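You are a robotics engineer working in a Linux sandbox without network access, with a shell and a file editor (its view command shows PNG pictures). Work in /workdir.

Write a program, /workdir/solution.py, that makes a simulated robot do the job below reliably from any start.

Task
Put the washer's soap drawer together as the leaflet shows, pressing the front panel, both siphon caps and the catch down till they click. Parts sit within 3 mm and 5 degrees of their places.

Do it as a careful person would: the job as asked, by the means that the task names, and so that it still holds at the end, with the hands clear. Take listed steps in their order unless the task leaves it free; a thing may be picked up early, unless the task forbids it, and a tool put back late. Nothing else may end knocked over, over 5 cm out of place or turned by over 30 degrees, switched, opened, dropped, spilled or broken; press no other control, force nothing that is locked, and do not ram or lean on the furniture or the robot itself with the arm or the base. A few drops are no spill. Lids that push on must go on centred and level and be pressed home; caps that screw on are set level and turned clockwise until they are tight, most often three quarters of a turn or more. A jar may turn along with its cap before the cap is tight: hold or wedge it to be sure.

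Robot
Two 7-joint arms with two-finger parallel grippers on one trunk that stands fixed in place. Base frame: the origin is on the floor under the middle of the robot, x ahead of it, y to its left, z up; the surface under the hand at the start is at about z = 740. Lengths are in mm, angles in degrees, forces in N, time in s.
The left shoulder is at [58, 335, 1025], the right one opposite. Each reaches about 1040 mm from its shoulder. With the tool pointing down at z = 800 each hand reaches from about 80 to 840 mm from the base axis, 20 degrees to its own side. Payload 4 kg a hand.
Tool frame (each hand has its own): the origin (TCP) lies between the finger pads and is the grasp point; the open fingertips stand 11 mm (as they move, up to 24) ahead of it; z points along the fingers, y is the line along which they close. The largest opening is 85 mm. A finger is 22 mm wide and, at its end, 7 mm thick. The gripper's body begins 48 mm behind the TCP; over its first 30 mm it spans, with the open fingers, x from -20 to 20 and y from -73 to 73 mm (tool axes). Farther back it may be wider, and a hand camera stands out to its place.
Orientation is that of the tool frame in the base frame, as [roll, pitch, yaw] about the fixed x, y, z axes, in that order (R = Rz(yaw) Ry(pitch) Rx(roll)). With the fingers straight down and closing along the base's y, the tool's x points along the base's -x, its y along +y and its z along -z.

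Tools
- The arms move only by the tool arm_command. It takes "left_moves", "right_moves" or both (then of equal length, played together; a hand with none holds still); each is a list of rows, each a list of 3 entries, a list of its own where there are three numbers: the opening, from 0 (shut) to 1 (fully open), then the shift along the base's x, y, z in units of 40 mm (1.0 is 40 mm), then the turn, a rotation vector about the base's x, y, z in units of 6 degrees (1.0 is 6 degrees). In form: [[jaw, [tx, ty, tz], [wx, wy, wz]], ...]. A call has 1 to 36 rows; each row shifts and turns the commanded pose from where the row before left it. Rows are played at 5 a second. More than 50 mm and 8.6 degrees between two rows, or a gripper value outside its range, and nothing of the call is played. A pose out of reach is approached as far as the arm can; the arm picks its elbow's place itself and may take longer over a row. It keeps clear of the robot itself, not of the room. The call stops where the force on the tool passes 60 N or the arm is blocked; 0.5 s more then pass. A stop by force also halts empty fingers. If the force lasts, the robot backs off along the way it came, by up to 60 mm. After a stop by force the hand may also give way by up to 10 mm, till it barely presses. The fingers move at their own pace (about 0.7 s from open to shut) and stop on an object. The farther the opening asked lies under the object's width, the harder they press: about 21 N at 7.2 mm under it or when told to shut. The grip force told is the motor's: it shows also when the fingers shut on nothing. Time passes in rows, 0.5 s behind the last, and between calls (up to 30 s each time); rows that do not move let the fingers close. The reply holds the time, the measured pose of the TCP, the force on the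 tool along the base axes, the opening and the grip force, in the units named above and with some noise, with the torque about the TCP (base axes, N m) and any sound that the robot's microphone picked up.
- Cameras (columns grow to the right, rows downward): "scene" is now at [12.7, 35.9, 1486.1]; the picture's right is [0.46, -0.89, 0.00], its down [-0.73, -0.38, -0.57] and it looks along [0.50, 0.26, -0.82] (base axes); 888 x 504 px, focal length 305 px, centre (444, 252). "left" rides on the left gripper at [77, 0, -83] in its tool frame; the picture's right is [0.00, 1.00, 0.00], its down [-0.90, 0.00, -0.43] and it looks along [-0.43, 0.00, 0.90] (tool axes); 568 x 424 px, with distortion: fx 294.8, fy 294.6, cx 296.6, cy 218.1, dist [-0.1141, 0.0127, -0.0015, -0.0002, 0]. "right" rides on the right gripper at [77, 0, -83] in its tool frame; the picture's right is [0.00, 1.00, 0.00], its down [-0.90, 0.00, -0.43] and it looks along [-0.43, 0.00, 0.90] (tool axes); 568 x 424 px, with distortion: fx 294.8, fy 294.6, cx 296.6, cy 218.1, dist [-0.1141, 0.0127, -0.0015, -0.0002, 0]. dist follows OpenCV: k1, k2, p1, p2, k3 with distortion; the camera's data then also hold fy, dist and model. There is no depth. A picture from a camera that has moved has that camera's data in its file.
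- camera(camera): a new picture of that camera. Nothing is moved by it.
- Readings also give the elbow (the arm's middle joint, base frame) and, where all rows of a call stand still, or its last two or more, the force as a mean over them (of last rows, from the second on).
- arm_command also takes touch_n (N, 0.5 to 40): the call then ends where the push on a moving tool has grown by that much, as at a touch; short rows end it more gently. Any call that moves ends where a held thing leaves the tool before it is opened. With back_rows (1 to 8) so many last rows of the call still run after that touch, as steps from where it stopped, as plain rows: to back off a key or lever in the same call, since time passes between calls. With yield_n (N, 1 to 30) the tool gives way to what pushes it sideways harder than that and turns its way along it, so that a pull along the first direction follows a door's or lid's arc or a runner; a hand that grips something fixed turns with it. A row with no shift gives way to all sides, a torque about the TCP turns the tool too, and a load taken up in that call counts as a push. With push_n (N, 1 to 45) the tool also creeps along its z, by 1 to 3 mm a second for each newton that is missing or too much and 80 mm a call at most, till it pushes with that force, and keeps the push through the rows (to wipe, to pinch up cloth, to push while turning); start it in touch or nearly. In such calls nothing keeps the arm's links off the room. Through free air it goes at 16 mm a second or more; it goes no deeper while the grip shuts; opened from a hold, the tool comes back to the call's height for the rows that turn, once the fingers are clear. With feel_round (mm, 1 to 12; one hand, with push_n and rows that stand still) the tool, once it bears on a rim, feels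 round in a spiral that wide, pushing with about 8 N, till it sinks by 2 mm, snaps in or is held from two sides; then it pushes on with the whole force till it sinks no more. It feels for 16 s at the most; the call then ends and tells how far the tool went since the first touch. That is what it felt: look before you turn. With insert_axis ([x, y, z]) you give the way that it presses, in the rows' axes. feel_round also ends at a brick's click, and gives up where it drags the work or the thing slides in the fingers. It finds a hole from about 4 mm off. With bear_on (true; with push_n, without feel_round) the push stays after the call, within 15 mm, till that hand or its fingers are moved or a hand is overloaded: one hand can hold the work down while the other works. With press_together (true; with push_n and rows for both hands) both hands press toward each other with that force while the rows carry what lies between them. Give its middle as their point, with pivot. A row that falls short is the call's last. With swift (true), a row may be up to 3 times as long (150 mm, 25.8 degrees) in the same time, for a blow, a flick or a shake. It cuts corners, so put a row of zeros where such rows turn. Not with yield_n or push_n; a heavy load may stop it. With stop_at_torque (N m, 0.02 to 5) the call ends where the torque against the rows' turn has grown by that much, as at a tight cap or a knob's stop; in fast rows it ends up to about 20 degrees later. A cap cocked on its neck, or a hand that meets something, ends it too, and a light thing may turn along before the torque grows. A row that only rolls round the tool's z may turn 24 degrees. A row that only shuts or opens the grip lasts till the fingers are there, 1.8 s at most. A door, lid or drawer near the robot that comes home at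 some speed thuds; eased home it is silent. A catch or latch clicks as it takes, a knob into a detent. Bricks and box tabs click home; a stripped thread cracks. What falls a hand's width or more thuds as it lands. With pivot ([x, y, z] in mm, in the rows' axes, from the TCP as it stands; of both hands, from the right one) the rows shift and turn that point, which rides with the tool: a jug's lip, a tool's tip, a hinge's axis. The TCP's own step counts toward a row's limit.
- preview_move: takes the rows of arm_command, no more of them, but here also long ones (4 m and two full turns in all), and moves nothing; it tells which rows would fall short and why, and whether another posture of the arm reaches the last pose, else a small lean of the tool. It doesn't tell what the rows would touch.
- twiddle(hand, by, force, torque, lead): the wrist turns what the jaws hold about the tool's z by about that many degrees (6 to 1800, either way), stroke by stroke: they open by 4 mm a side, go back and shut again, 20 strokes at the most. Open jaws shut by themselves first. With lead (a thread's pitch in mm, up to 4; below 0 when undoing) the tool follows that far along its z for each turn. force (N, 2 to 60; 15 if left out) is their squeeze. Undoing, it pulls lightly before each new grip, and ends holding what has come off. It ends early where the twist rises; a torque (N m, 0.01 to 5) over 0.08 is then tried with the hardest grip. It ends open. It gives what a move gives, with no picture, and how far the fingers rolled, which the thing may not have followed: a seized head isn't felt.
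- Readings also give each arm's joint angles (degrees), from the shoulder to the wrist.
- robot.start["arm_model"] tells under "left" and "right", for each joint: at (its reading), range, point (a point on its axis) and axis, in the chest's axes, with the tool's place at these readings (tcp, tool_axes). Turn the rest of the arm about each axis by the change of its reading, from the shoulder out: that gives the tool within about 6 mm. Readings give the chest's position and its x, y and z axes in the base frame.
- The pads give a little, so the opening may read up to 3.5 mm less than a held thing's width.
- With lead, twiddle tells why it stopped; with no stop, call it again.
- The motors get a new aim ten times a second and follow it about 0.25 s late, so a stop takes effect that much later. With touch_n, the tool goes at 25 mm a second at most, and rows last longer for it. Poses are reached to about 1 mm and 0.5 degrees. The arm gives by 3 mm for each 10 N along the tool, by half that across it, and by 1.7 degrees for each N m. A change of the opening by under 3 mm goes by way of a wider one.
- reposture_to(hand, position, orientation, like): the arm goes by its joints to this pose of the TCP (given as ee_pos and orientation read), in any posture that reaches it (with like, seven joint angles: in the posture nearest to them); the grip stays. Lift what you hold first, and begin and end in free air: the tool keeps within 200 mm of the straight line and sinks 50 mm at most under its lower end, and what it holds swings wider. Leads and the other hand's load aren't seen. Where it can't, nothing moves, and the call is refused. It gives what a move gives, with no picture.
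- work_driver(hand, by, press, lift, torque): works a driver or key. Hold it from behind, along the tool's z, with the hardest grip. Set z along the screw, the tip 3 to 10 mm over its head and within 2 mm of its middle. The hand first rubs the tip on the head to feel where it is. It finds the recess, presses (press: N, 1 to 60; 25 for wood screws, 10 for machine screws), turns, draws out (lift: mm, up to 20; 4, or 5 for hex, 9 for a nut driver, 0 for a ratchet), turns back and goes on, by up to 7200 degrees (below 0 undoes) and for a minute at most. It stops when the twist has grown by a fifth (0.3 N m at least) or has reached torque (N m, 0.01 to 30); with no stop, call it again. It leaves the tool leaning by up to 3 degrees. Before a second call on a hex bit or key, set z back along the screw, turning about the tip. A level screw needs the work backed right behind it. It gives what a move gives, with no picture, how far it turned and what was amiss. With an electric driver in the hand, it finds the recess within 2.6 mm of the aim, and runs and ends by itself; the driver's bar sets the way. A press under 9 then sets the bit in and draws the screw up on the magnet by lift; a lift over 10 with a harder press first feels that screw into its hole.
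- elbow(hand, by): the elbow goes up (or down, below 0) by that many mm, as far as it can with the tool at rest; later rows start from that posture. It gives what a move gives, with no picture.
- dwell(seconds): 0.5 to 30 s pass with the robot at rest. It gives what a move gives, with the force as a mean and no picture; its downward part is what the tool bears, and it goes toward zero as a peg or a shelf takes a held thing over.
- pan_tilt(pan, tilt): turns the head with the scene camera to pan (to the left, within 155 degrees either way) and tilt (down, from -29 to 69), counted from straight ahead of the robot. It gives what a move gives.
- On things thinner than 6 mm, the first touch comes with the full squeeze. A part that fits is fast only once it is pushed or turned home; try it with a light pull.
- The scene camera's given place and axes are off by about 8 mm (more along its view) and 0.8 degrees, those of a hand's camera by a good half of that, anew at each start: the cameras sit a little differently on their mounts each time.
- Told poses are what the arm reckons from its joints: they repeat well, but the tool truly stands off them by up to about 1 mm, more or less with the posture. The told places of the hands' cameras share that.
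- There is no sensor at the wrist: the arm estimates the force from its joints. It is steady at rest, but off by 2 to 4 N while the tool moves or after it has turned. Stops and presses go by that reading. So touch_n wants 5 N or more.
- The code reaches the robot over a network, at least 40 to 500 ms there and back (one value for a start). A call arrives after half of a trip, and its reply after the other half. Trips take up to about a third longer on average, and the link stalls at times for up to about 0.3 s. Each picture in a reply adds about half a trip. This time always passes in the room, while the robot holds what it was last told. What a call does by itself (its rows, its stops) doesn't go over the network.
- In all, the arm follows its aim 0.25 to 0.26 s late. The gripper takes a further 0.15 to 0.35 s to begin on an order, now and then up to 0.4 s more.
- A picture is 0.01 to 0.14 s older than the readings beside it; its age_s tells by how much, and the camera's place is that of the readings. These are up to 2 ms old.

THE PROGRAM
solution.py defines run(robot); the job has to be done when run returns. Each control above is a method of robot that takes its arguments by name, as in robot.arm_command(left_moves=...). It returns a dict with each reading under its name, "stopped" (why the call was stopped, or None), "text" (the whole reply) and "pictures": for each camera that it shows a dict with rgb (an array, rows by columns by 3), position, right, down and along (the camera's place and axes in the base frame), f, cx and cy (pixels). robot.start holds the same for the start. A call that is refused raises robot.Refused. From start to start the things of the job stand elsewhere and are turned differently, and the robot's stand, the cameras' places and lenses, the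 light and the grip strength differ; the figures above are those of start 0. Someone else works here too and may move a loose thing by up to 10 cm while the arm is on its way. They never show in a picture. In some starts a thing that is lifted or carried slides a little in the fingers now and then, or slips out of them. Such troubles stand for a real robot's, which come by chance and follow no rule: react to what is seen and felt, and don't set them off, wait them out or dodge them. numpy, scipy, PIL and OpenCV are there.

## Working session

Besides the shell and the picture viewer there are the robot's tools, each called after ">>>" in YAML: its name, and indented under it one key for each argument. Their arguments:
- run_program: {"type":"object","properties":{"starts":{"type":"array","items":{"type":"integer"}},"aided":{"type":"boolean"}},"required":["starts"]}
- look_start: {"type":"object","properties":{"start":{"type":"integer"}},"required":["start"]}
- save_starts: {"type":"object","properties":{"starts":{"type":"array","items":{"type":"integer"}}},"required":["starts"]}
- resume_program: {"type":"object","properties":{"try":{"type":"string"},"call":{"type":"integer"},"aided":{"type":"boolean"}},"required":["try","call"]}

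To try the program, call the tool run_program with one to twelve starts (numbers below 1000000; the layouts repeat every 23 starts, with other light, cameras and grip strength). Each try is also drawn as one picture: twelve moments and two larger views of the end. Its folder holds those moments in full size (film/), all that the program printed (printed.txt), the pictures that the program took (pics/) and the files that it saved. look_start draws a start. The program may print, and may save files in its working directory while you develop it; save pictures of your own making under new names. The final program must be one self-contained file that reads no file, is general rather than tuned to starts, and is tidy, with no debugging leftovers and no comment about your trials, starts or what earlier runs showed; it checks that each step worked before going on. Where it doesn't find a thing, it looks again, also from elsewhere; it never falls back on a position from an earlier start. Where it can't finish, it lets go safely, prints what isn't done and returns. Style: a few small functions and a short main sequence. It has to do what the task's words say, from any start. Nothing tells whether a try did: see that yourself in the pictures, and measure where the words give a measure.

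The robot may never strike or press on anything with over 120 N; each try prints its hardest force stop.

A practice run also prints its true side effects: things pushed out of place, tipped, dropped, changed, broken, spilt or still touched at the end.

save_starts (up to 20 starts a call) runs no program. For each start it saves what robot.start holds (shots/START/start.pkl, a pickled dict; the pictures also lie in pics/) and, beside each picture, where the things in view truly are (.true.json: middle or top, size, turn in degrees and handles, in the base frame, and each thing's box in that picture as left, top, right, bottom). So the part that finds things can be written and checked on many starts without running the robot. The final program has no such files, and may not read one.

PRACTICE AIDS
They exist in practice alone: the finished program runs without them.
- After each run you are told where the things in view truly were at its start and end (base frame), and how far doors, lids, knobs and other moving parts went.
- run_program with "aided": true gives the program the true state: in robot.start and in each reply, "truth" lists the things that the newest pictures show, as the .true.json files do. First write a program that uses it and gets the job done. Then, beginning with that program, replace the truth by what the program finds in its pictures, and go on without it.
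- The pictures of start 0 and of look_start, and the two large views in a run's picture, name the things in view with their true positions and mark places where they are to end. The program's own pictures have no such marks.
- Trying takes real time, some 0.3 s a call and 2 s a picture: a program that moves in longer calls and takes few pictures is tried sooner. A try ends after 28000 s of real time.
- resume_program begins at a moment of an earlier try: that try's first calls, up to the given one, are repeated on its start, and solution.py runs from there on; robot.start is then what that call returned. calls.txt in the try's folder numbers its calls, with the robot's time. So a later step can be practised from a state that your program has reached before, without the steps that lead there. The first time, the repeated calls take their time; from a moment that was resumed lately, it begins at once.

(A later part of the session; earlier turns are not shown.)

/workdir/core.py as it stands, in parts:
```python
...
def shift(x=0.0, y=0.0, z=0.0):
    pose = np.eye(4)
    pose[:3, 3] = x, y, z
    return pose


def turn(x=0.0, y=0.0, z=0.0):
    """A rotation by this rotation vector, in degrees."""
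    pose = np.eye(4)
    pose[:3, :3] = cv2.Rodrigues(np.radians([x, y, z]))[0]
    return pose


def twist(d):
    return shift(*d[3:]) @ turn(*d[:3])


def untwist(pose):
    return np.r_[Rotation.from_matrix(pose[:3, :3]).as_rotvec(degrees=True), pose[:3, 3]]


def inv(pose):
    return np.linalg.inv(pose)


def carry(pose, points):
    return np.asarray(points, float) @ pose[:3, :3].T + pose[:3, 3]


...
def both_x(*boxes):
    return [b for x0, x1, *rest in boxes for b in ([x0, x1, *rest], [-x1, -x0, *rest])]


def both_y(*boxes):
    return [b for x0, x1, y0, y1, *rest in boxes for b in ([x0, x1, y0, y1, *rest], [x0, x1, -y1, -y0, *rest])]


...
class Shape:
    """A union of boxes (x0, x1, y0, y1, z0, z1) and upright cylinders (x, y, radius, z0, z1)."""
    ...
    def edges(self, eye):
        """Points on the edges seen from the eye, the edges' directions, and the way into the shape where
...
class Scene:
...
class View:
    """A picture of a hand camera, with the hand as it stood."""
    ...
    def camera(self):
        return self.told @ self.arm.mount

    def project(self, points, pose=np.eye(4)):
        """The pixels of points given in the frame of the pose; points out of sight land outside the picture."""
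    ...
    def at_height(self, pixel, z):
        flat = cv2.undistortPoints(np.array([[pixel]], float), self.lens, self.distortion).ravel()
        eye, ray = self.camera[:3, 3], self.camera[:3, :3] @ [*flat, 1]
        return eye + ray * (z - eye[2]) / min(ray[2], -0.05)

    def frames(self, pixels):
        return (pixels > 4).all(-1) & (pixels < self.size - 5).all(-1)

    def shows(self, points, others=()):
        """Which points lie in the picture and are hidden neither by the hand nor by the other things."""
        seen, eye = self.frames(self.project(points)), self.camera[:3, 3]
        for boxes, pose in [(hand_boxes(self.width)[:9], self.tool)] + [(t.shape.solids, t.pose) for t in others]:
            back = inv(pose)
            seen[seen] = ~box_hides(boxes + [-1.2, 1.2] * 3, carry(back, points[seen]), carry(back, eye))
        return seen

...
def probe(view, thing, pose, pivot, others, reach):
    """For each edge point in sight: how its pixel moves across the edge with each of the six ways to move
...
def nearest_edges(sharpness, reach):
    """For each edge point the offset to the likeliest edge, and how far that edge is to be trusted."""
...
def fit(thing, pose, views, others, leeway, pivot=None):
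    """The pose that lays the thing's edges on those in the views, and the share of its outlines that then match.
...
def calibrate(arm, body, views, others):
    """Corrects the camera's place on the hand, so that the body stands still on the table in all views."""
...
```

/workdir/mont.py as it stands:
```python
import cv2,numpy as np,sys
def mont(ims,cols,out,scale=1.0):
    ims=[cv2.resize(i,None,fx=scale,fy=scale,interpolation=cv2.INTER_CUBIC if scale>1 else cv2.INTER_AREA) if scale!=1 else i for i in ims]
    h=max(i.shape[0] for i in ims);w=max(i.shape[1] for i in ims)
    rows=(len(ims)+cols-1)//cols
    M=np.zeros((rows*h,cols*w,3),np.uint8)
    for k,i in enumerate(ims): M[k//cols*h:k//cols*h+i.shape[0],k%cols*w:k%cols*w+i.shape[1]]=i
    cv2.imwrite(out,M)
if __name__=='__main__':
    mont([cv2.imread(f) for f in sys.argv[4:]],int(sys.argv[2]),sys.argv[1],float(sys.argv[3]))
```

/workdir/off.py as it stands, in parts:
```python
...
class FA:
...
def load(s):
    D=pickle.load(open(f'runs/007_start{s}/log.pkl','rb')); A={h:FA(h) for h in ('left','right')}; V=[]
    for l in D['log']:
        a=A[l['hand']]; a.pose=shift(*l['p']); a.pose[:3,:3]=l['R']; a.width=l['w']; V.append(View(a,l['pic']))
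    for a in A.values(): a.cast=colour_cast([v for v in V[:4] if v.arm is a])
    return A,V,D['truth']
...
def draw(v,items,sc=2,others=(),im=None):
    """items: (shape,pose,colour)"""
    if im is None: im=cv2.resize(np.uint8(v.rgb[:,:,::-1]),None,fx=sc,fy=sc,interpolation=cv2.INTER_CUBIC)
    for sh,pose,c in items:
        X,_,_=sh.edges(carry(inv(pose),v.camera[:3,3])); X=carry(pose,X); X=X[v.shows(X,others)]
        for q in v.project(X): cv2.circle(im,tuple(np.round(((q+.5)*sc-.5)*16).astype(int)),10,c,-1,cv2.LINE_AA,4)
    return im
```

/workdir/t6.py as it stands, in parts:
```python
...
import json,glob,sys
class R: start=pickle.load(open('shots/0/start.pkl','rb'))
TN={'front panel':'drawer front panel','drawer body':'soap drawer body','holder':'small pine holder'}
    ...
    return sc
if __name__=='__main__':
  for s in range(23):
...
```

```bash
cd /workdir && cut -c1-170 runs/011_start14/log.txt
```

```text
  12.4 find body [ 594.8  -29.7  739.3 -177.8    0.5] 0.95
  12.4 leaflet [759.5 -77.2 740.  -86.6   0. ]
  33.8 cal right True [-0.3  0.4 -0.3  3.   1.6  3.9] [ 586.5  -25.5  740.  -177.7    0. ]
  54.2 cal left True [ 0.5  0.5  0.1  1.  -2.8 -5.9] [ 586.   -25.6  740.  -177.7    0. ]
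  54.2 leaflet [756.5 -68.9 740.  -87.7   0. ]
  54.2 find front panel [ 563.9  256.9  740.  -161.2    0. ] 0.91
  54.2 find blue grille [405.4  -0.1 740.   58.5   0. ] 0.91
  54.2 find tablet sieve [ 517.8 -398.4  740.   169.8    0. ] 0.94
  54.2 find yellow grille [ 550.5 -225.4  740.   132.7    0. ] 0.85
  54.2 find powder comb [ 687.5 -334.1  746.    64.8    0. ] 0.87
  54.2 find liquid gate [ 652.6 -315.6  746.    64.9    0. ] 0.87
  54.2 find release catch [440.  117.  740.   72.5   0. ] 0.83
  54.2 find yellow siphon cap [ 643.3 -234.5  740.     0.6    0. ] 0.91
  54.2 find blue siphon cap [596.4 109.  740.    4.3   0. ] 0.89
  54.2 PICK front panel left 20.6 tilt 0 [ 563.9  256.9  740.  -161.2    0. ]
  62.1    fit front panel v [10] [-0.  -0.  -0.1  6.2  2.   0.2] 0.80
  67.5    fit front panel v [11] [-1.1 -0.   0.1 -0.9  1.   0.1] 0.80
  69.4    fit front panel v [12] [-0.4  0.8  0.1  0.3  0.3 -0.3] 0.71
  69.4   held 20.8 [ 1.9  0.3 -0.  -0.6  1.1  0.8]
  72.4    fit front panel v [13] [-0.3  0.4  0.2 -0.  -0.7 -0.2] 0.80
  72.4    fit drawer body v [13] [ 0.2 -0.1 -0.   0.1 -0.3 -0.2] 0.83
  74.5    fit front panel v [14] [-0.2  0.4 -0.  -0.   0.5 -0.2] 0.83
  74.5    fit drawer body v [14] [ 0.1 -0.1  0.1 -0.   0.   0.1] 0.76
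  76.0    fit front panel v [15] [ 0.  -0.1 -0.1 -0.1  0.2 -0.1] 0.80
  76.0    fit drawer body v [15] [ 0.1 -0.1 -0.  -0.  -0.1  0.1] 0.77
  77.5    fit front panel v [16] [ 0.  -0.3 -0.   0.2 -0.1 -0. ] 0.82
  77.5    fit drawer body v [16] [ 0.1 -0.1 -0.1 -0.3 -0.3 -0.3] 0.77
  77.5    above [  0.3  -0.5   0.1  -0.5  -3.1 -59.3] F [ 1.3 -0.3 -1.7] w 20.8
  80.8    entry [  0.2  -0.1   0.1  -0.6  -1.4 -50.7] F [-0.1  0.1 -1.2] w 20.8
  88.3    > left stopped in row 34 (left hand): the force on the tool changed by as much as was asked; the commanded pose now l | 
  88.3    down [-0.1  0.2 -0.  -0.2  0.4 -6.3] F [-0.3  0.3 -0.6] w 20.8
  88.3    fit front panel v [17] [-0.   0.5  0.1  0.1 -0.1 -0.1] 0.80
  88.3    fit drawer body v [17] [ 0.1 -0.   0.3 -1.   0.2  0.6] 0.69
  91.3    > left stopped in row 10 (left hand): the force on the tool changed by as much as was asked; the commanded pose now l | 
  91.3    press [-0.1  0.2 -0.  -0.1  0.5 -6.2] F [ 0.  -0.1  0.2] w 20.8
  94.0    > left stopped in row 10 (left hand): the force on the tool changed by as much as was asked; the commanded pose now l | 
  94.0    press [-0.1  0.2 -0.  -0.1  0.5 -6.2] F [-0.2 -0.1  0.6] w 20.8
  96.7    > left stopped in row 10 (left hand): the force on the tool changed by as much as was asked; the commanded pose now l | 
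  96.7    press [-0.1  0.2 -0.  -0.1  0.5 -6.1] F [-0.3  0.   0.7] w 20.8
  99.4    > left stopped in row 10 (left hand): the force on the tool changed by as much as was asked; the commanded pose now l | 
  99.4    press [-0.1  0.2 -0.  -0.1  0.5 -6.1] F [-0.2 -0.2  0.6] w 20.8
  99.4    fit front panel v [18] [-0.1 -0.1 -0.1 -0.1  0.2 -0.2] 0.80
  99.4    fit drawer body v [18] [ 0.1 -0.  -0.  -0.1 -0.1  0.6] 0.68
 103.1    fit front panel v [19] [-0.5 -1.1 -0.   0.  -0.2  2.4] 0.94
 103.1 PICK yellow siphon cap right 20.6 tilt 0 [ 643.3 -234.5  740.     0.6    0. ]
 113.3    fit yellow siphon cap v [20] [ 0.  -0.  -0.  -0.4  0.3  0. ] 0.96
 118.6    fit yellow siphon cap v [21] [-0.  -0.3 -0.   0.9  0.5  0. ] 0.64
 120.5    fit yellow siphon cap v [22] [ 0.   0.6 -0.  -0.6 -0.1 -0.1] 0.73
 120.5   held 20.4 [-0.5 -0.6 -0.4  0.6  0.9  0.4]
 123.9    fit yellow siphon cap v [23] [-0.1 -0.8  0.   2.3 -1.   0.2] 0.77
 123.9    fit drawer body v [23] [-0.  -0.1  0.   0.1 -0.1 -0.1] 0.65
 126.4    fit yellow siphon cap v [24] [-0.1  0.1  0.   0.2  0.4 -0. ] 0.73
 126.4    fit drawer body v [24] [-0.  -0.1  0.   0.2 -0.1  0.1] 0.69
 127.9    fit yellow siphon cap v [25] [ 0.  -0.1 -0.  -0.3 -0.3 -0. ] 0.57
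 127.9    fit drawer body v [25] [-0.  -0.1 -0.1 -0.1  0.1  0.1] 0.69
 129.4    fit yellow siphon cap v [26] [-0.1 -0.3  0.   0.1  0.1 -0. ] 0.56
 129.4    fit drawer body v [26] [-0.  -0.1 -0.  -0.1  0.3 -0. ] 0.68
 129.4    above [  0.1  -0.2  -0.1   0.8   0.2 -36.4] F [0.6 0.  1.8] w 20.4
 132.2    entry [  0.1  -0.2   0.    0.1   0.2 -28.8] F [-0.5 -1.2 -0.1] w 20.4
 137.3    down [-0.   0.3  0.5  0.4 -0.  -4.1] F [-1.8 -1.3  6.9] w 20.4
 137.3    fit yellow siphon cap v [27] [-0.  -0.1 -0.  -0.3 -0.1  0. ] 0.27
 137.3    fit drawer body v [27] [ 0.1 -0.1  0.1 -0.1 -0.3 -0.2] 0.70
 140.2    > right stopped in row 9 (right hand): the force on the tool changed by as much as was asked; the commanded pose now l | heard: snap
 140.2    press [-0.   0.3  0.4  0.2  0.3 -3. ] F [-0.7 -0.3  1. ] w 20.8
 142.7    > right stopped in row 9 (right hand): the force on the tool changed by as much as was asked; the commanded pose now l | 
 142.7    press [ 0.1  0.3  0.4  0.2  0.3 -3. ] F [-0.2  0.6  0.4] w 20.8
 145.3    > right stopped in row 10 (right hand): the force on the tool changed by as much as was asked; the commanded pose now  | 
 145.3    press [ 0.1  0.3  0.4  0.2  0.3 -3. ] F [ 0.1 -0.1 -0.2] w 20.8
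 147.9    > right stopped in row 10 (right hand): the force on the tool changed by as much as was asked; the commanded pose now  | 
 147.9    press [ 0.1  0.3  0.4  0.2  0.3 -3. ] F [0.  0.  0.7] w 20.8
 147.9    fit yellow siphon cap v [28] [-0.  -0.2  0.   0.2  0.2  0. ] 0.25
 147.9    fit drawer body v [28] [ 0.1 -0.1 -0.   0.2 -0.1 -0.2] 0.70
 151.6    fit yellow siphon cap v [29] [-0.2 -1.1 -0.   1.1  0.4  5.2] 0.70
 151.6 PICK blue siphon cap left 20.6 tilt 8 [596.4 109.  740.    4.3   0. ]
 160.6    fit blue siphon cap v [30] [ 0.   0.   0.  -0.4  0.7 -0. ] 0.89
 166.0    fit blue siphon cap v [31] [-0. -0.  0. -0. -0.  0.] 0.00
 168.0    fit blue siphon cap v [32] [-0.1 -0.5 -0.   0.4  0.4  0.1] 0.44
 168.0   held 20.4 [ 0.7  0.2  0.1 -0.7 -0.4 -0.5]
 172.1    fit blue siphon cap v [33] [-0.   0.6 -0.   1.5 -1.4  0.1] 0.94
 172.1    fit drawer body v [33] [ 0.1 -0.1 -0.  -0.3 -0.1  0. ] 0.88
 174.6    fit blue siphon cap v [34] [-0.  -0.3 -0.   0.4 -0.4  0. ] 0.70
 174.6    fit drawer body v [34] [ 0.2 -0.1 -0.1  0.1 -0.3 -0.4] 0.89
 176.1    fit blue siphon cap v [35] [-0.1 -0.2 -0.  -0.5  0.1 -0. ] 0.68
 176.1    fit drawer body v [35] [ 0.1 -0.1 -0.  -0.2 -0.2 -0.2] 0.88
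 177.6    fit blue siphon cap v [36] [-0.   0.2 -0.   0.  -0.3 -0. ] 0.59
 177.6    fit drawer body v [36] [ 0.1 -0.1  0.1 -0.   0.2 -0. ] 0.93
 177.6    above [  0.2   0.3  -0.1   5.2  -0.2 -36.3] F [-0.1 -2.8 -0.6] w 20.4
 180.6    entry [  0.1   0.3   0.4   3.5  -0.1 -27.6] F [0.2 1.  0.6] w 20.4
 185.5    > left stopped in row 21 (left hand): the force on the tool changed by as much as was asked; the commanded pose now l | 
 185.5    down [-0.   0.2 -0.   0.7  0.4 -4.5] F [-0.1 -0.3  0.1] w 20.4
 185.5    fit blue siphon cap v [37] [-0.  -0.3  0.   0.1  0.2  0. ] 0.28
 185.5    fit drawer body v [37] [ 0.  -0.  -0.1 -0.2 -0.5 -0.4] 0.83
 188.7    > left stopped in row 11 (left hand): the force on the tool changed by as much as was asked; the commanded pose now l | heard: snap
 188.7    press [ 0.1  0.2 -0.   0.5  0.1 -3.2] F [-1.9  1.2  0.9] w 20.4
 191.6    > left stopped in row 11 (left hand): the force on the tool changed by as much as was asked; the commanded pose now l | 
 191.6    press [-0.   0.3 -0.   1.2  0.7 -3.1] F [-0.7  0.5  0.2] w 20.4
 194.3    > left stopped in row 10 (left hand): the force on the tool changed by as much as was asked; the commanded pose now l | 
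 194.3    press [-0.   0.3 -0.   1.2  0.7 -3.1] F [0.3 0.4 0.6] w 20.4
 196.9    > left stopped in row 10 (left hand): the force on the tool changed by as much as was asked; the commanded pose now l | 
 196.9    press [-0.   0.3 -0.   1.   0.7 -3.1] F [0.1 0.1 0.7] w 20.4
 196.9    fit blue siphon cap v [38] [-0.  -0.1  0.   0.   0.2  0. ] 0.29
 196.9    fit drawer body v [38] [ 0.2 -0.1  0.   0.6 -0.5 -0.2] 0.90
 200.6    fit blue siphon cap v [39] [-0.3 -0.6 -0.   0.5  0.2  4.1] 0.62
 200.6 PICK yellow grille right 6 tilt 0 [ 550.5 -225.4  740.   132.7    0. ]
 208.9    fit yellow grille v [40] [ 0.  -0.  -1.7 -0.1 -0.5 -0.1] 0.74
 214.4    fit yellow grille v [41] [-1.4  0.3  0.2 -1.2  1.3 -0. ] 0.73
 216.4    fit yellow grille v [42] [ 0.1 -0.2 -0.1  0.1  0.6 -0.6] 0.83
 216.4   held 6.1 [1.3 1.  0.4 0.9 0.2 0.4]
 219.6    fit yellow grille v [43] [ 0.1 -0.2  0.2  0.7  0.9  0.4] 0.79
 219.6    fit drawer body v [43] [ 0.1  0.1  0.1  0.4  0.3 -0.2] 0.98
 221.7    fit yellow grille v [44] [ 0.2  0.2  0.1 -0.1  0.5  0.3] 0.75
 221.7    fit drawer body v [44] [ 0.1  0.   0.1  0.4 -0.  -0.4] 0.95
 223.2    fit yellow grille v [45] [ 0.1 -0.2  0.  -0.1 -0.5  0.5] 0.72
 223.2    fit drawer body v [45] [ 0.1  0.  -0.  -0.3 -0.2 -0.5] 0.93
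 224.7    fit yellow grille v [46] [ 0.1  0.8  0.  -0.1  0.4  0.2] 0.75
 224.7    fit drawer body v [46] [ 0.1  0.1  0.   0.1 -0.2 -0.5] 0.94
 224.7    above [ -0.1   0.8   0.1  -0.2  -0.4 -11.4] F [ 1.2 -0.7 -3. ] w 6.1
 227.7    entry [ 0.   0.3 -0.4  0.   0.  -3.1] F [-0.2  1.6  1.1] w 6.1
 229.4    down [ 0.  -0.5  0.2  0.3 -0.   0.3] F [-0.7  0.3  2.3] w 6.1
 229.4    fit yellow grille v [47] [ 0.   0.2  0.5 -0.6 -0.1 -0. ] 0.58
 229.4    fit drawer body v [47] [-0.   0.1 -0.1  0.1  0.3 -0.3] 0.92
 233.1    fit yellow grille v [48] [ 0.2 -0.6 -0.5  0.2 -0.4 -0.6] 0.66
 233.1 PICK blue grille left 6 tilt 0 [405.4  -0.1 740.   58.5   0. ]
 241.7    fit blue grille v [49] [-0.  -0.  -0.3 -0.4  0.4 -0.1] 0.80
 247.0    fit blue grille v [50] [ 0.5 -0.2  0.1  0.1  1.1 -0.2] 0.59
 249.0    fit blue grille v [51] [-0.1 -0.1  0.   0.7  0.1 -0.2] 0.69
 249.0   held 6.1 [ 0.2 -0.5  0.   0.7 -0.6  0.1]
 252.4    fit blue grille v [52] [ 0.  -0.3  0.1 -0.7  1.2 -0.1] 0.70
 252.4    fit drawer body v [52] [-0.  -0.1 -0.1 -0.6  0.2 -0.1] 0.94
 254.5    fit blue grille v [53] [ 0.1  0.2  0.1 -0.4  0.2  0.3] 0.67
 254.5    fit drawer body v [53] [ 0.1 -0.1  0.  -0.3  0.4 -0.1] 0.87
 256.0    fit blue grille v [54] [ 0.1 -0.1 -0.   0.2 -0.3 -0.1] 0.64
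 256.0    fit drawer body v [54] [ 0.   0.1 -0.   0.2 -0.3 -0.1] 0.85
 257.5    fit blue grille v [55] [-0.  -0.3 -0.1  0.3  0.2  0.4] 0.63
 257.5    fit drawer body v [55] [ 0.  -0.1  0.  -0.2 -0.1 -0.3] 0.91
 257.5    above [ -0.5  -0.5  -0.2   0.5  -0.6 -11.5] F [1.  1.8 1.6] w 6.1
 260.5    entry [ 0.2  0.  -0.1  0.2 -0.1 -4.6] F [-1.   1.   3.4] w 6.1
 262.4    down [ 0.2 -0.6 -0.2  0.2 -0.2  0.1] F [-1.6  1.3  4.9] w 6.1
 262.4    fit blue grille v [56] [ 0.  -0.4 -0.  -0.7  0.   0.4] 0.57
 262.4    fit drawer body v [56] [ 0.1  0.   0.   0.   0.2 -0.2] 0.91
 266.8    fit blue grille v [57] [ 0.4  0.   0.1  0.1 -0.  -0. ] 0.65
 266.8 PICK powder comb right 28 tilt 0 [ 687.5 -334.1  746.    64.8    0. ]
 276.1    fit powder comb v [58] [-0.8 -1.3 -1.1  0.8  1.4  0. ] 0.52
 276.1 Traceback (most recent call last):
  File "solution.py", line 955, in run
    try: _run(robot)
         ~~~~^^^^^^^
  File "solution.py", line 897, in run
    pick_up(scene, part, arm, width, hold)
    ~~~~~~~^^^^^^^^^^^^^^^^^^^^^^^^^^^^^^^
  File "solution.py", line 952, in pick_up
    r = _pick(scene, part, arm, width, hold); log('  held', arm.width, untwist(inv(hold) @ arm.hold) if arm.load else None); return r
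  File "solution.py", line 840, in pick_up
    raise Trouble('not there')
<run_path>.Trouble: not there

 276.1 END cpu 17
```

View /workdir/runs/011_start14/film.png

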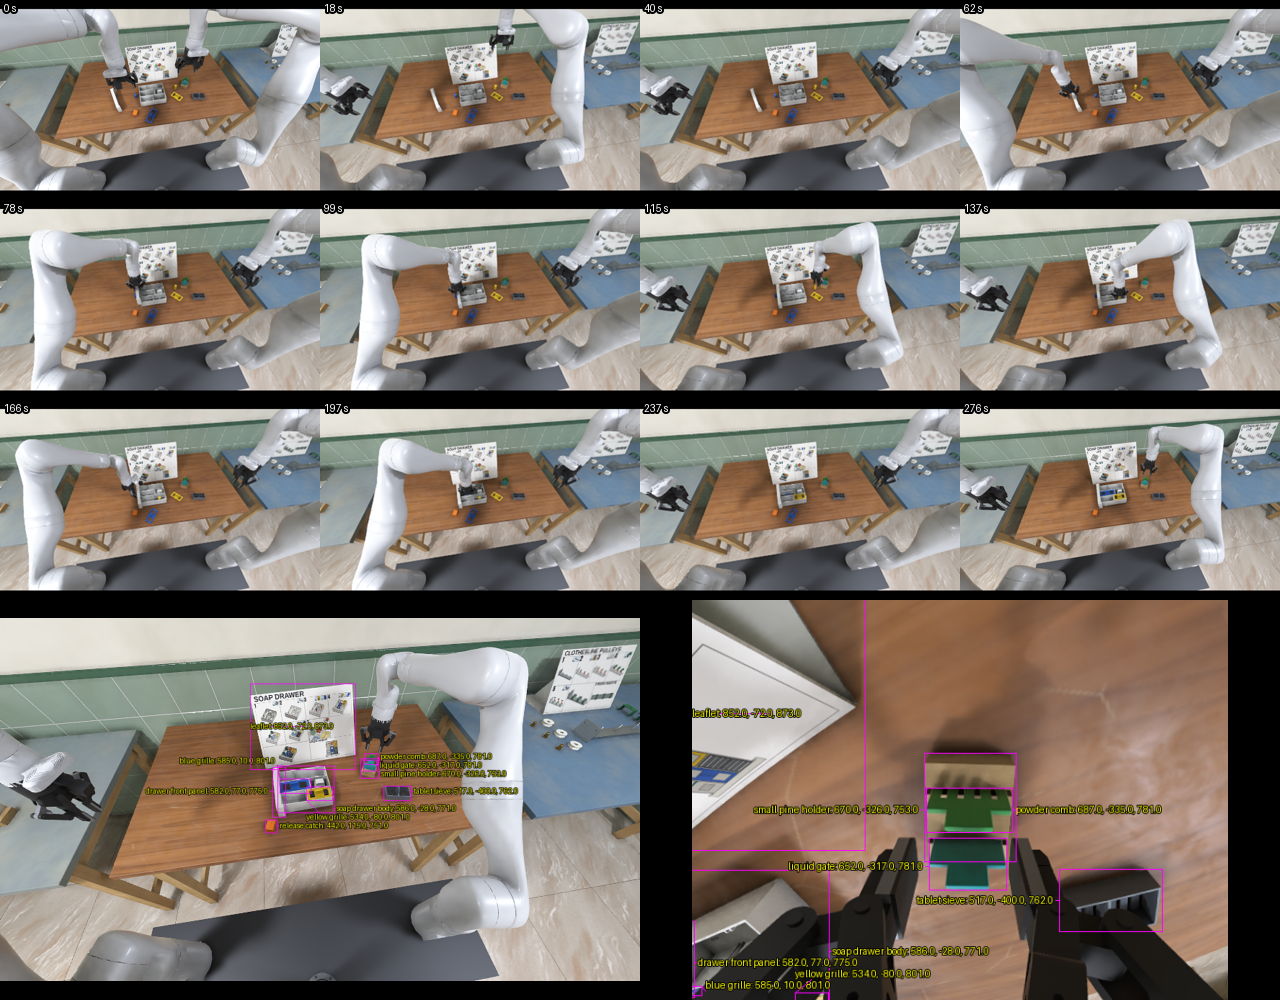

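```bash
cd /workdir
cat > vw.py <<'E'
"""usage: vw.py RUNDIR scale cols crop(x0,y0,x1,y1|-) n..."""
from off import *
import sys,glob
class R: start=pickle.load(open('shots/0/start.pkl','rb'))
SC=Scene(R); TH={t.name:t for t in SC.parts+[SC.body,SC.holder,SC.leaflet]}
import copy
def rundir(r): return glob.glob(f'runs/*{r}*')[0] if not r.startswith('runs') else r
def getview(r,n,cache={}):
    r=rundir(r)
    if r not in cache: cache[r]=pickle.load(open(r+'/views.pkl','rb'))
    d=cache[r][n]; v=View.__new__(View); a=FA(d['side']); a.mount=d['fits'][-1]['mount'] if d['fits'] else d['mount']; a.cast=d['cast']
    v.arm=a; v.tool=d['tool']; v.width=d['width']; v.told=d['told']; v.lens=d['lens']; v.distortion=d['dist']; v.n=n
    v.rgb=cv2.imread(r+'/v%03d.png'%n)[:,:,::-1].astype(np.float32); v.size=np.array(v.rgb.shape[1::-1]); v.fits=d['fits']
    return v
def oth(f):
    o=[]
    for n,p in f['others']: t=copy.copy(TH[n]); t.pose=p; o.append(t)
    return o
if __name__=='__main__':
    r=sys.argv[1]; sc=float(sys.argv[2]); ims=[]
    for n in sys.argv[5:]:
        v=getview(r,int(n.rstrip('r'))); im=draw(v,[],sc)
        if not n.endswith('r'):
            for f in {f['name']:f for f in v.fits}.values(): im=draw(v,[(TH[f['name']].shape,f['pose'],(255,0,255) if 'body' in f['name'] else (0,0,255))],sc,oth(f),im)
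        if sys.argv[4]!='-': x0,y0,x1,y1=(int(float(k)*sc) for k in sys.argv[4].split(',')); im=im[y0:y1,x0:x1].copy()
        cv2.putText(im,n,(4,16),0,.6,(0,255,0),2); ims.append(im)
    mont(ims,int(sys.argv[3]),'v/a.png')
E
python3 vw.py 011 1.1 3 - 10 11 16 26 46 58; grep -m1 "commanded pose" runs/011_start14/calls.txt | cut -c1-400
```

```text
(no output)
```

View /workdir/v/a.png

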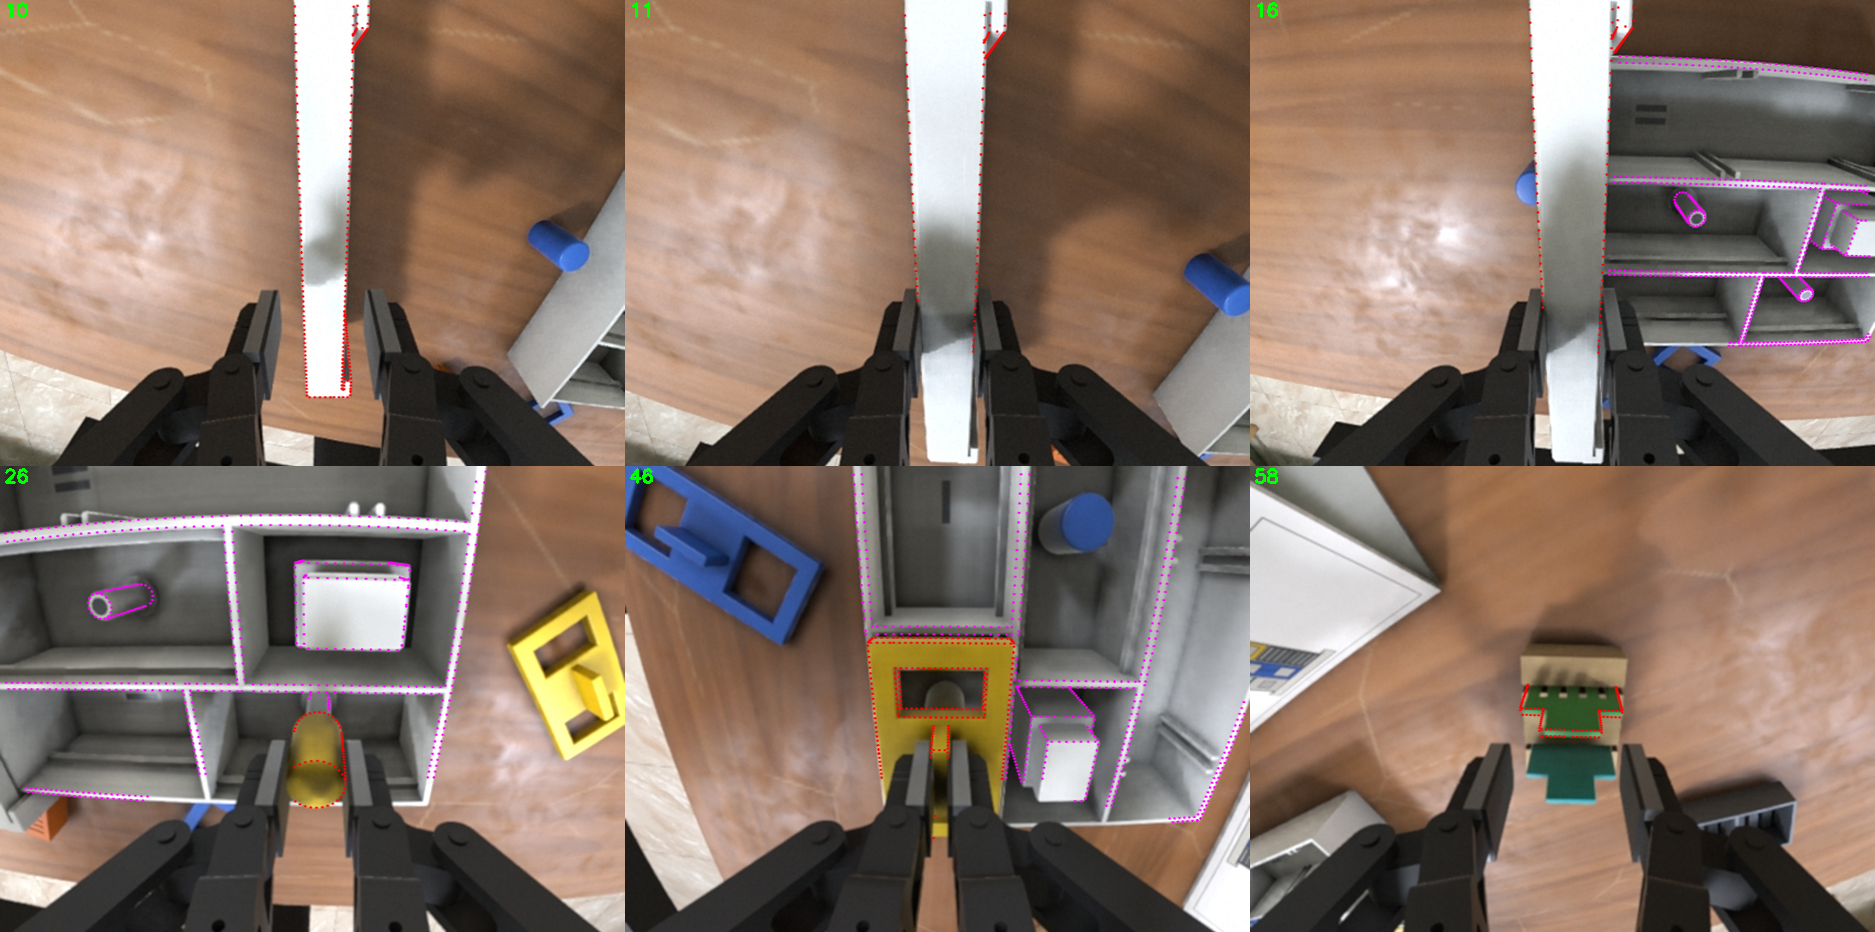

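```bash
cd /workdir && python3 vw.py 011 3 6 240,180,340,340 21r 22r 23r 31r 32r 58r 21 22 23 33 36 58
```

```text
(no output)
```

View /workdir/v/a.png

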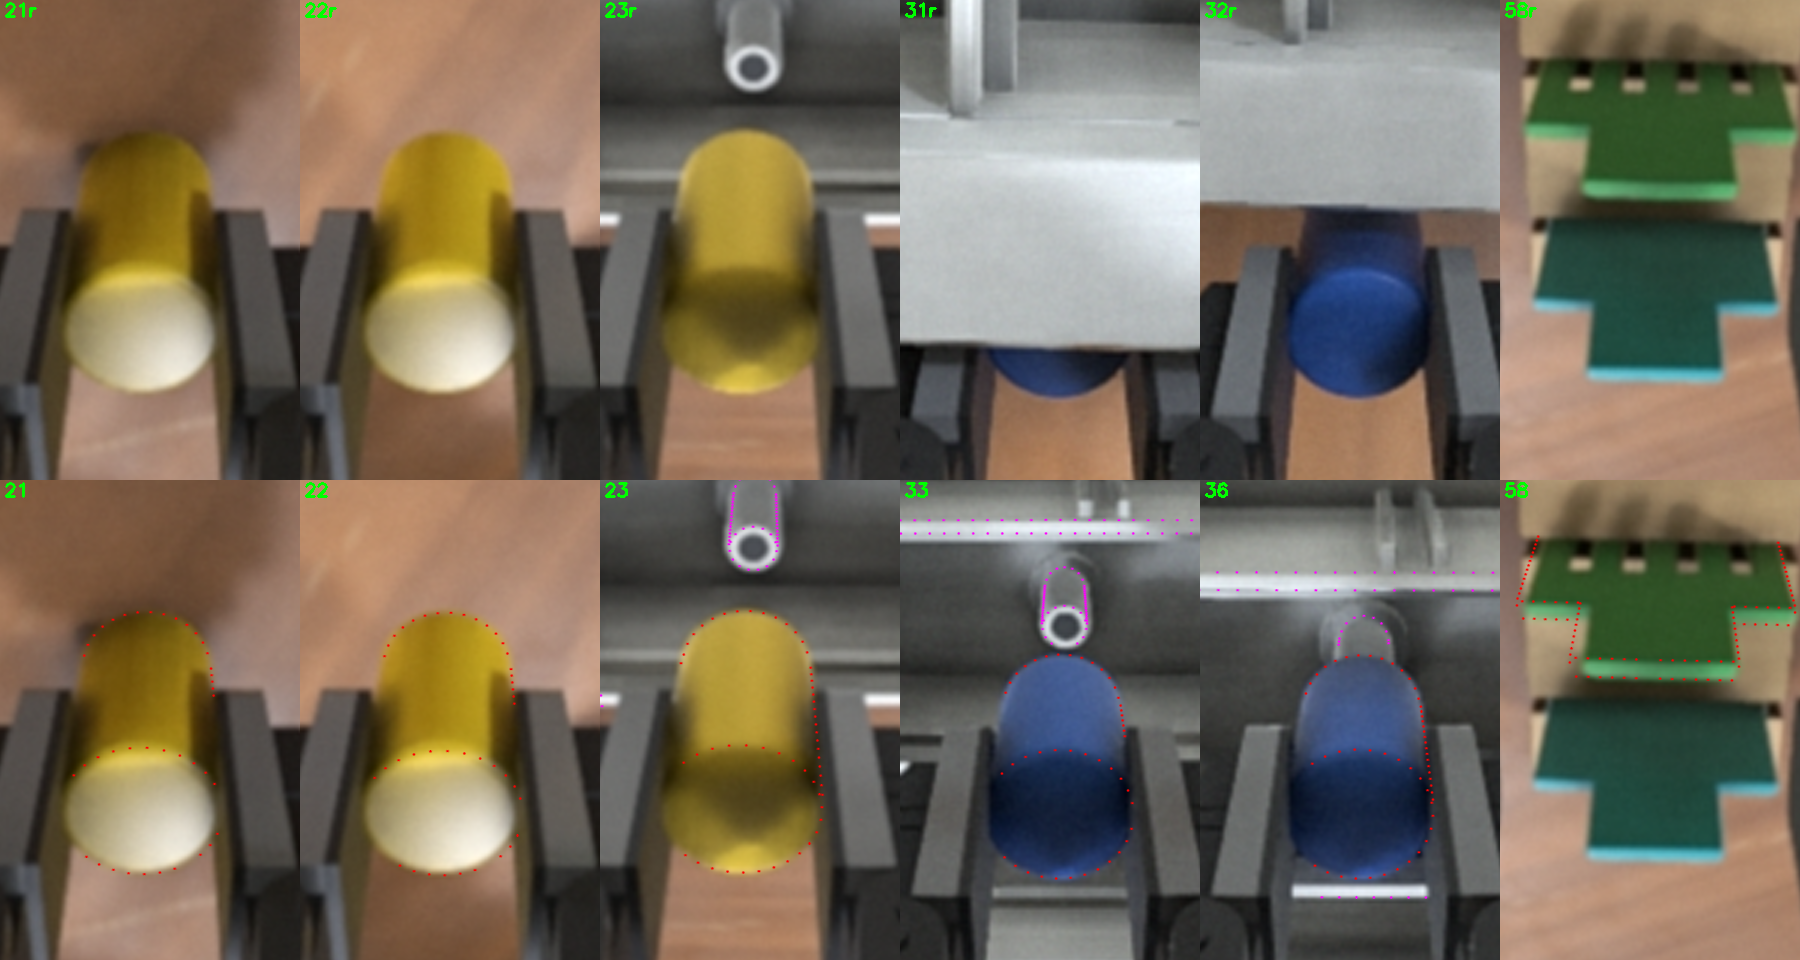

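```bash
cd /workdir && cat > t7.py <<'E'
from vw import *
v=getview('011',58)
def px(x,y): return (240+(x-1500+.5)/3-.5,180+(y+.5)/3-.5)
for n,z,a,b in (('comb tab',816,(1585,193),(1737,193)),('comb body',797,(1527,134),(1795,136)),('gate tab',816,(1589,376),(1722,376)),('gate body',797,(1535,305),(1777,310))):
    A,B=v.at_height(px(*a),z),v.at_height(px(*b),z); print(n,(A+B)/2,np.linalg.norm(A-B))
print(v.fits[-1]['pose'],v.camera[:3,3])
log=pickle.load(open('runs/006_start14/log.pkl','rb')); ims=[]
M={'left':twist(np.array([.34,.54,.16,.64,-3.38,-6.28])),'right':twist(np.array([.04,-.34,-.04,.71,.34,2.44]))}
for i,l in enumerate(log):
    a=FA(l['hand']); a.pose=shift(*l['p']); a.pose[:3,:3]=l['R']; a.width=85; a.mount=M[l['hand']]; w=View(a,l['pic'])
    c=np.array([670,-326,780.]); q=w.project(c)
    if w.frames(q) and np.linalg.norm(w.camera[:3,3]-c)<230:
        x,y=q.astype(int); im=cv2.getRectSubPix(np.uint8(w.rgb[:,:,::-1]),(190,190),(float(x),float(y))); ims.append(cv2.resize(im,None,fx=2.4,fy=2.4,interpolation=cv2.INTER_CUBIC))
mont(ims[:4],4,'v/a.png')
E
python3 t7.py
```

```text
comb tab [ 686.41 -332.97  816.  ] 24.891912362869714
comb body [ 687.32 -333.3   797.  ] 48.99421327234844
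gate tab [ 651.05 -315.39  816.  ] 24.603751393804668
gate body [ 651.97 -315.75  797.  ] 49.22847026876148
[[   0.44   -0.9    -0.02  689.16]
 [   0.9     0.44    0.01 -333.24]
 [  -0.     -0.03    1.    746.03]
 [   0.      0.      0.      1.  ]] [ 753.5  -364.98  940.63]
```

View /workdir/v/a.png

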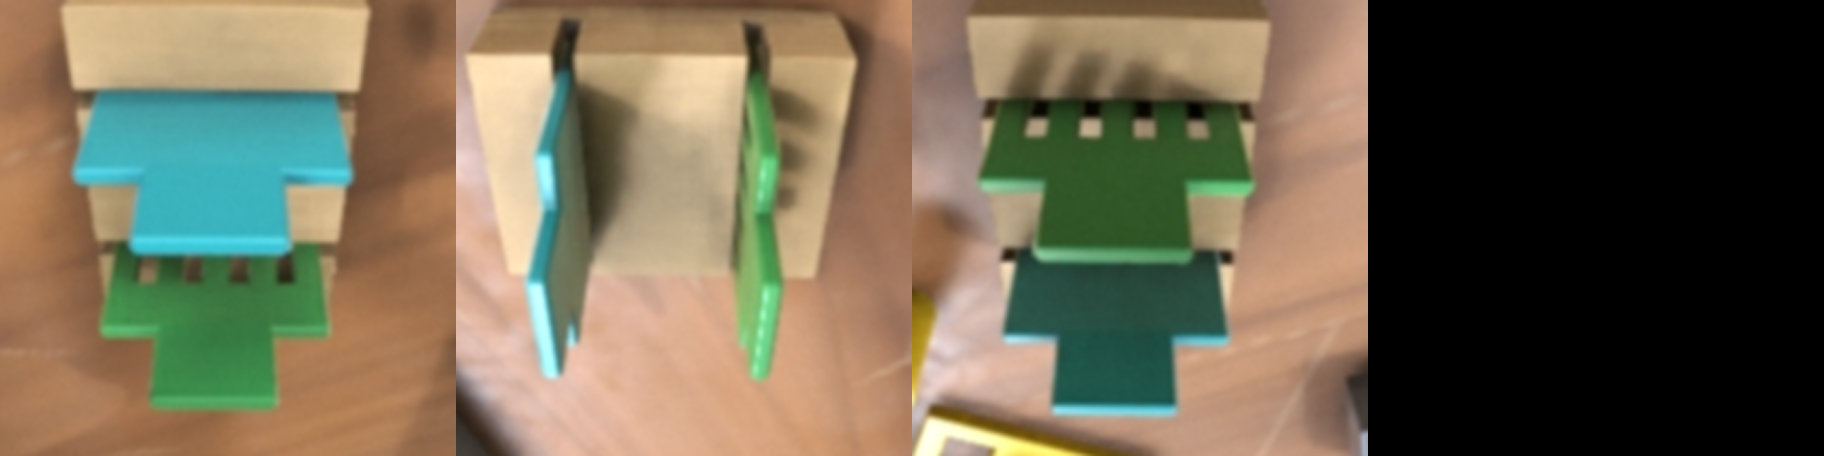

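```bash
cd /workdir && cat > t8.py <<'E'
from vw import *
import core
log=pickle.load(open('runs/006_start14/log.pkl','rb')); A={h:FA(h) for h in ('left','right')}; V=[]
for l in log:
    a=A[l['hand']]; a.pose=shift(*l['p']); a.pose[:3,:3]=l['R']; a.width=85; V.append(View(a,l['pic']))
body=SC.body
for a in A.values():
    body.pose=shift(587,-27,740)@turn(z=-178); print(calibrate(a,body,[v for v in V if v.arm is a],[]),untwist(a.mount))
P={'powder comb':(687,-335,746,-116),'liquid gate':(652,-317,746,-116),'blue grille':(406,-1,740,58),'yellow grille':(551,-227,740,-49),'tablet sieve':(517,-400,740,170),'release catch':(442,115,740,-107),'blue siphon cap':(597,108,740,0),'yellow siphon cap':(643,-236,740,0),'front panel':(570,258,740,-161),'holder':(670,-326,740,-26)}
for n,p in P.items(): TH[n].pose=shift(*p[:3])@turn(z=p[3])
def gr(p): X,e,wx,w0,w1,t,tx,ty,H=p; return Shape([*both_x([wx,X,-e,e,0,t]),*both_y([-X,X,w1,e,0,t]),[-X,X,-w0,w0,0,t],[-tx,tx,-ty,ty,0,H]])
def pl(p): X,T,h,tx,H=p; return Shape([[-X,X,-T,T,0,h],[-tx,tx,-T,T,0,H]])
def sv(p): X,Y,xi,yi,h,cy,tx,H=p; return Shape([*both_x([xi,X,-Y,Y,0,h]),*both_y([-X,X,yi,Y,0,h]),[-X,X,-cy,cy,0,h],[-tx,tx,-cy,cy,0,H]],plain=[[-X,X,-Y,Y,0,3]])
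def ca(p): X,Y,H=p; return Shape([[-X,X,-Y,Y,0,H]])
def cp(p): return Shape(cylinders=[(0,0,p[0],0,p[1])])
def pa(p): X,y0,ys,yt,H,xs,xl,yl,y1=p; return Shape([[-X,X,y0,ys,0,H],[-X,X,y0,yt,56,H],*both_x([xs,X,y0,y1,0,H],[xl,X,yl,y1,0,H])],spacing=3.0)
J={'powder comb':(pl,[25.3,1.8,48,12.8,69.8]),'liquid gate':(pl,[25.3,1.8,48,12.8,69.8]),'blue grille':(gr,[25.3,58.3,16.4,17.7,49.2,7.6,2.8,14.7,25.7]),'yellow grille':(gr,[25.3,46.3,16.4,17.7,37.2,7.6,2.8,14.7,25.7]),
 'tablet sieve':(sv,[25.3,47.7,22.4,45,27.7,1.9,14.9,43.8]),'release catch':(ca,[14.9,19.9,21.8]),'blue siphon cap':(cp,[10.4,36]),'yellow siphon cap':(cp,[10.4,36]),'front panel':(pa,[99.8,-12.8,2.6,7.6,65.8,93.2,85.5,8.9,12.8])}
for n in sys.argv[1:] or J:
    f,p=J[n]; p=np.array(p,float); t=TH[n]; O=[x for x in TH.values() if x.pose is not None and x is not t]; c=carry(t.pose,t.shape.middle)
    vs=[v for v in V if v.frames(v.project(c)) and np.linalg.norm(v.camera[:3,3]-c)<250]
    def score(p,poses):
        t.shape=f(p); S=[]
        for v,q in zip(vs,poses):
            sl,sh,ol=probe(v,t,q,q,O,2); o,tr=nearest_edges(sh,2); S+=list(tr*np.exp(-(o/.7)**2)*np.where(ol,1,.4))
        return np.mean(S)
    for it in range(3):
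        t.shape=f(p); q,m=fit(t,t.pose,vs,O,[1,1,2,2,2,.3]); R_=[fit(t,q,[v],O,[.1,.1,.2,.5,.5,.2]) for v in vs]; poses=[r[0] for r in R_]
        for k in range(len(p)):
            ds=np.linspace(-1,1,9)*(2.0,.8,.4)[it]; sc=[score(p+d*np.eye(len(p))[k],poses) for d in ds]; p[k]+=ds[np.argmax(sc)]
    print(n,len(vs),p,np.round([r[1] for r in R_],2),untwist(inv(t.pose)@q),flush=True)
E
python3 t8.py
```

```text
False [ 0.37  0.54  0.12  0.67 -3.29 -6.18]
False [0. 0. 0. 0. 0. 0.]
powder comb 3 [24.1 -1.4 44.8  9.6 66.6] [0. 0. 0.] [ 0.  0. -0.  0.  0.  0.]
liquid gate 5 [24.6 -1.4 44.8  9.6 66.6] [0. 0. 0. 0. 0.] [ 0.  0. -0.  0. -0.  0.]
blue grille 5 [25.1 58.2 16.8 17.7 49.1  7.3  2.6 14.7 26. ] [0.76 0.7  0.77 0.85 0.87] [-0.15 -0.41  0.17  0.36  1.21  0.24]
yellow grille 5 [24.9 46.1 16.3 17.3 37.3  7.5  2.4 15.  26. ] [0.48 0.17 0.13 0.06 0.15] [ 0.88 -0.46  1.5  -2.87  0.67 -0.14]
tablet sieve 4 [23.  47.7 23.2 45.2 27.7 -1.3 11.7 40.6] [0.   0.91 0.44 0.1 ] [ 2.31 -0.4  -0.62 -0.47  2.16 -0.02]
release catch 5 [14.8 19.9 21.5] [0.94 0.78 0.8  0.79 0.98] [-0.17  0.39 -0.78 -1.4  -1.61  0.54]
blue siphon cap 9 [10.4 36. ] [0.84 0.98 0.95 1.   0.99 1.   1.   0.86 0.88] [-0.03 -0.17 -0.   -0.76  1.64 -0.01]
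yellow siphon cap 7 [10.6 35.9] [0.03 1.   0.02 0.   1.   0.03 0.01] [-0.09 -0.21  0.   -3.92  0.79  0.06]
front panel 7 [ 99.8 -12.8   2.6   7.7  65.8  90.7  85.5   8.5  12.8] [0.84 0.79 0.79 0.97 0.91 0.87 0.76] [ 0.22 -0.06 -0.17  0.41 -1.07 -0.01]
numpy/_core/fromnumeric.py:3860: RuntimeWarning: Mean of empty slice.
  return _methods._mean(a, axis=axis, dtype=dtype,
numpy/_core/_methods.py:144: RuntimeWarning: invalid value encountered in scalar divide
  ret = ret.dtype.type(ret / rcount)
```

```bash
cd /workdir && python3 - <<'E'
s=open('t8.py').read()
s=s.replace("P={'powder","A['right'].mount=getview('011',58).arm.mount; body.pose=shift(586.2,-25.6,740)@turn(z=-177.7)\nP={'powder")
s=s.replace("(687,-335,746,-116)","(687.5,-333.5,746,-116)").replace("(652,-317,746,-116)","(652,-316,746,-116)")
open('t8.py','w').write(s)
E
python3 t8.py 2>&1 | grep -v "^ *ret\|Warning\|return"
```

```text
False [ 0.37  0.54  0.12  0.67 -3.29 -6.18]
False [0. 0. 0. 0. 0. 0.]
powder comb 3 [23.6 -1.4 44.8  9.6 66.6] [0. 0. 0.] [ 0.  0. -0.  0.  0.  0.]
liquid gate 5 [23.6 -1.4 44.8  9.6 66.6] [0. 0. 0. 0. 0.] [ 0.  0. -0.  0.  0.  0.]
blue grille 5 [25.1 58.2 16.8 17.7 49.1  7.3  2.6 14.7 26. ] [0.76 0.7  0.77 0.85 0.87] [-0.15 -0.41  0.17  0.36  1.21  0.24]
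yellow grille 5 [24.8 46.1 16.6 17.7 37.   7.5  2.3 14.5 26. ] [0.77 0.85 0.69 0.79 0.72] [ 0.38  0.1  -0.05 -1.3   0.79  0.34]
tablet sieve 4 [24.8 47.4 22.6 44.9 27.8  2.  14.  45. ] [0.   0.68 0.67 0.85] [ 0.05 -0.73  0.06  0.6  -1.99 -0.99]
release catch 5 [14.8 19.9 21.5] [0.94 0.78 0.8  0.79 0.98] [-0.17  0.39 -0.78 -1.4  -1.61  0.54]
blue siphon cap 9 [10.4 36. ] [0.84 0.98 0.95 1.   0.99 1.   1.   0.87 0.88] [-0.03 -0.17 -0.   -0.76  1.64 -0.01]
yellow siphon cap 7 [10.4 36. ] [0.92 1.   1.   0.92 0.88 0.92 0.86] [ 0.65  0.51  0.   -0.31  1.92  0.18]
front panel 7 [ 99.8 -12.8   2.6   7.7  65.8  90.7  85.5   8.5  12.8] [0.84 0.79 0.79 0.97 0.91 0.87 0.76] [ 0.22 -0.06 -0.17  0.41 -1.07 -0.01]
```

```bash
cd /workdir && sed '/^for n in sys.argv/,$d' t8.py > /tmp/t8h.py && cat /tmp/t8h.py - > t9.py <<'E'
t=TH['powder comb']; c=carry(t.pose,t.shape.middle); O=[x for x in TH.values() if x.pose is not None and x is not t]
for v in [v for v in V if v.frames(v.project(c)) and np.linalg.norm(v.camera[:3,3]-c)<250]:
    X=carry(t.pose,t.shape.edges(carry(inv(t.pose),v.camera[:3,3]))[0]); print(len(X),v.shows(X).sum(),[(o.name,int(v.shows(X,[o]).sum())) for o in O])
E
python3 t9.py
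```

```text
False [ 0.37  0.54  0.12  0.67 -3.29 -6.18]
False [0. 0. 0. 0. 0. 0.]
148 148 [('front panel', 148), ('yellow siphon cap', 148), ('blue siphon cap', 148), ('yellow grille', 148), ('blue grille', 148), ('liquid gate', 113), ('tablet sieve', 148), ('release catch', 148), ('drawer body', 148), ('holder', 103)]
179 179 [('front panel', 179), ('yellow siphon cap', 179), ('blue siphon cap', 179), ('yellow grille', 179), ('blue grille', 179), ('liquid gate', 179), ('tablet sieve', 179), ('release catch', 179), ('drawer body', 179), ('holder', 123)]
147 147 [('front panel', 147), ('yellow siphon cap', 147), ('blue siphon cap', 147), ('yellow grille', 147), ('blue grille', 147), ('liquid gate', 147), ('tablet sieve', 147), ('release catch', 147), ('drawer body', 147), ('holder', 102)]
```

```bash
cd /workdir && sed -i 's/p\[k\]+=ds\[np.argmax(sc)\]/p[k]+=ds[np.argmax(np.nan_to_num(sc))]/; s/(2.0,.8,.4)\[it\]/(1.2,1.2,.8,.4)[it]/; s/for it in range(3)/for it in range(4)/; s/\[25.3,1.8,48,12.8,69.8\]/[25,1.8,50,12.8,69.8]/g' t8.py && python3 t8.py 'powder comb' 'liquid gate' 'tablet sieve' 2>&1 | grep -v "^ *ret\|Warning\|return"
```

```text
False [ 0.37  0.54  0.12  0.67 -3.29 -6.18]
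False [0. 0. 0. 0. 0. 0.]
powder comb 3 [24.8  1.8 49.8 12.5 69.8] [0.97 0.9  0.84] [ 0.09 -0.17 -0.03  0.09 -0.32  0.33]
liquid gate 5 [24.7  1.7 49.7 12.5 69.9] [1.   0.   0.94 0.74 0.91] [ 0.08  0.02 -0.46 -0.19 -0.39  0.22]
tablet sieve 4 [25.1 47.1 22.7 44.8 27.9  2.1 14.7 44. ] [0.   0.58 0.76 0.61] [-0.38  0.75 -0.01 -0.39 -2.21 -0.71]
```

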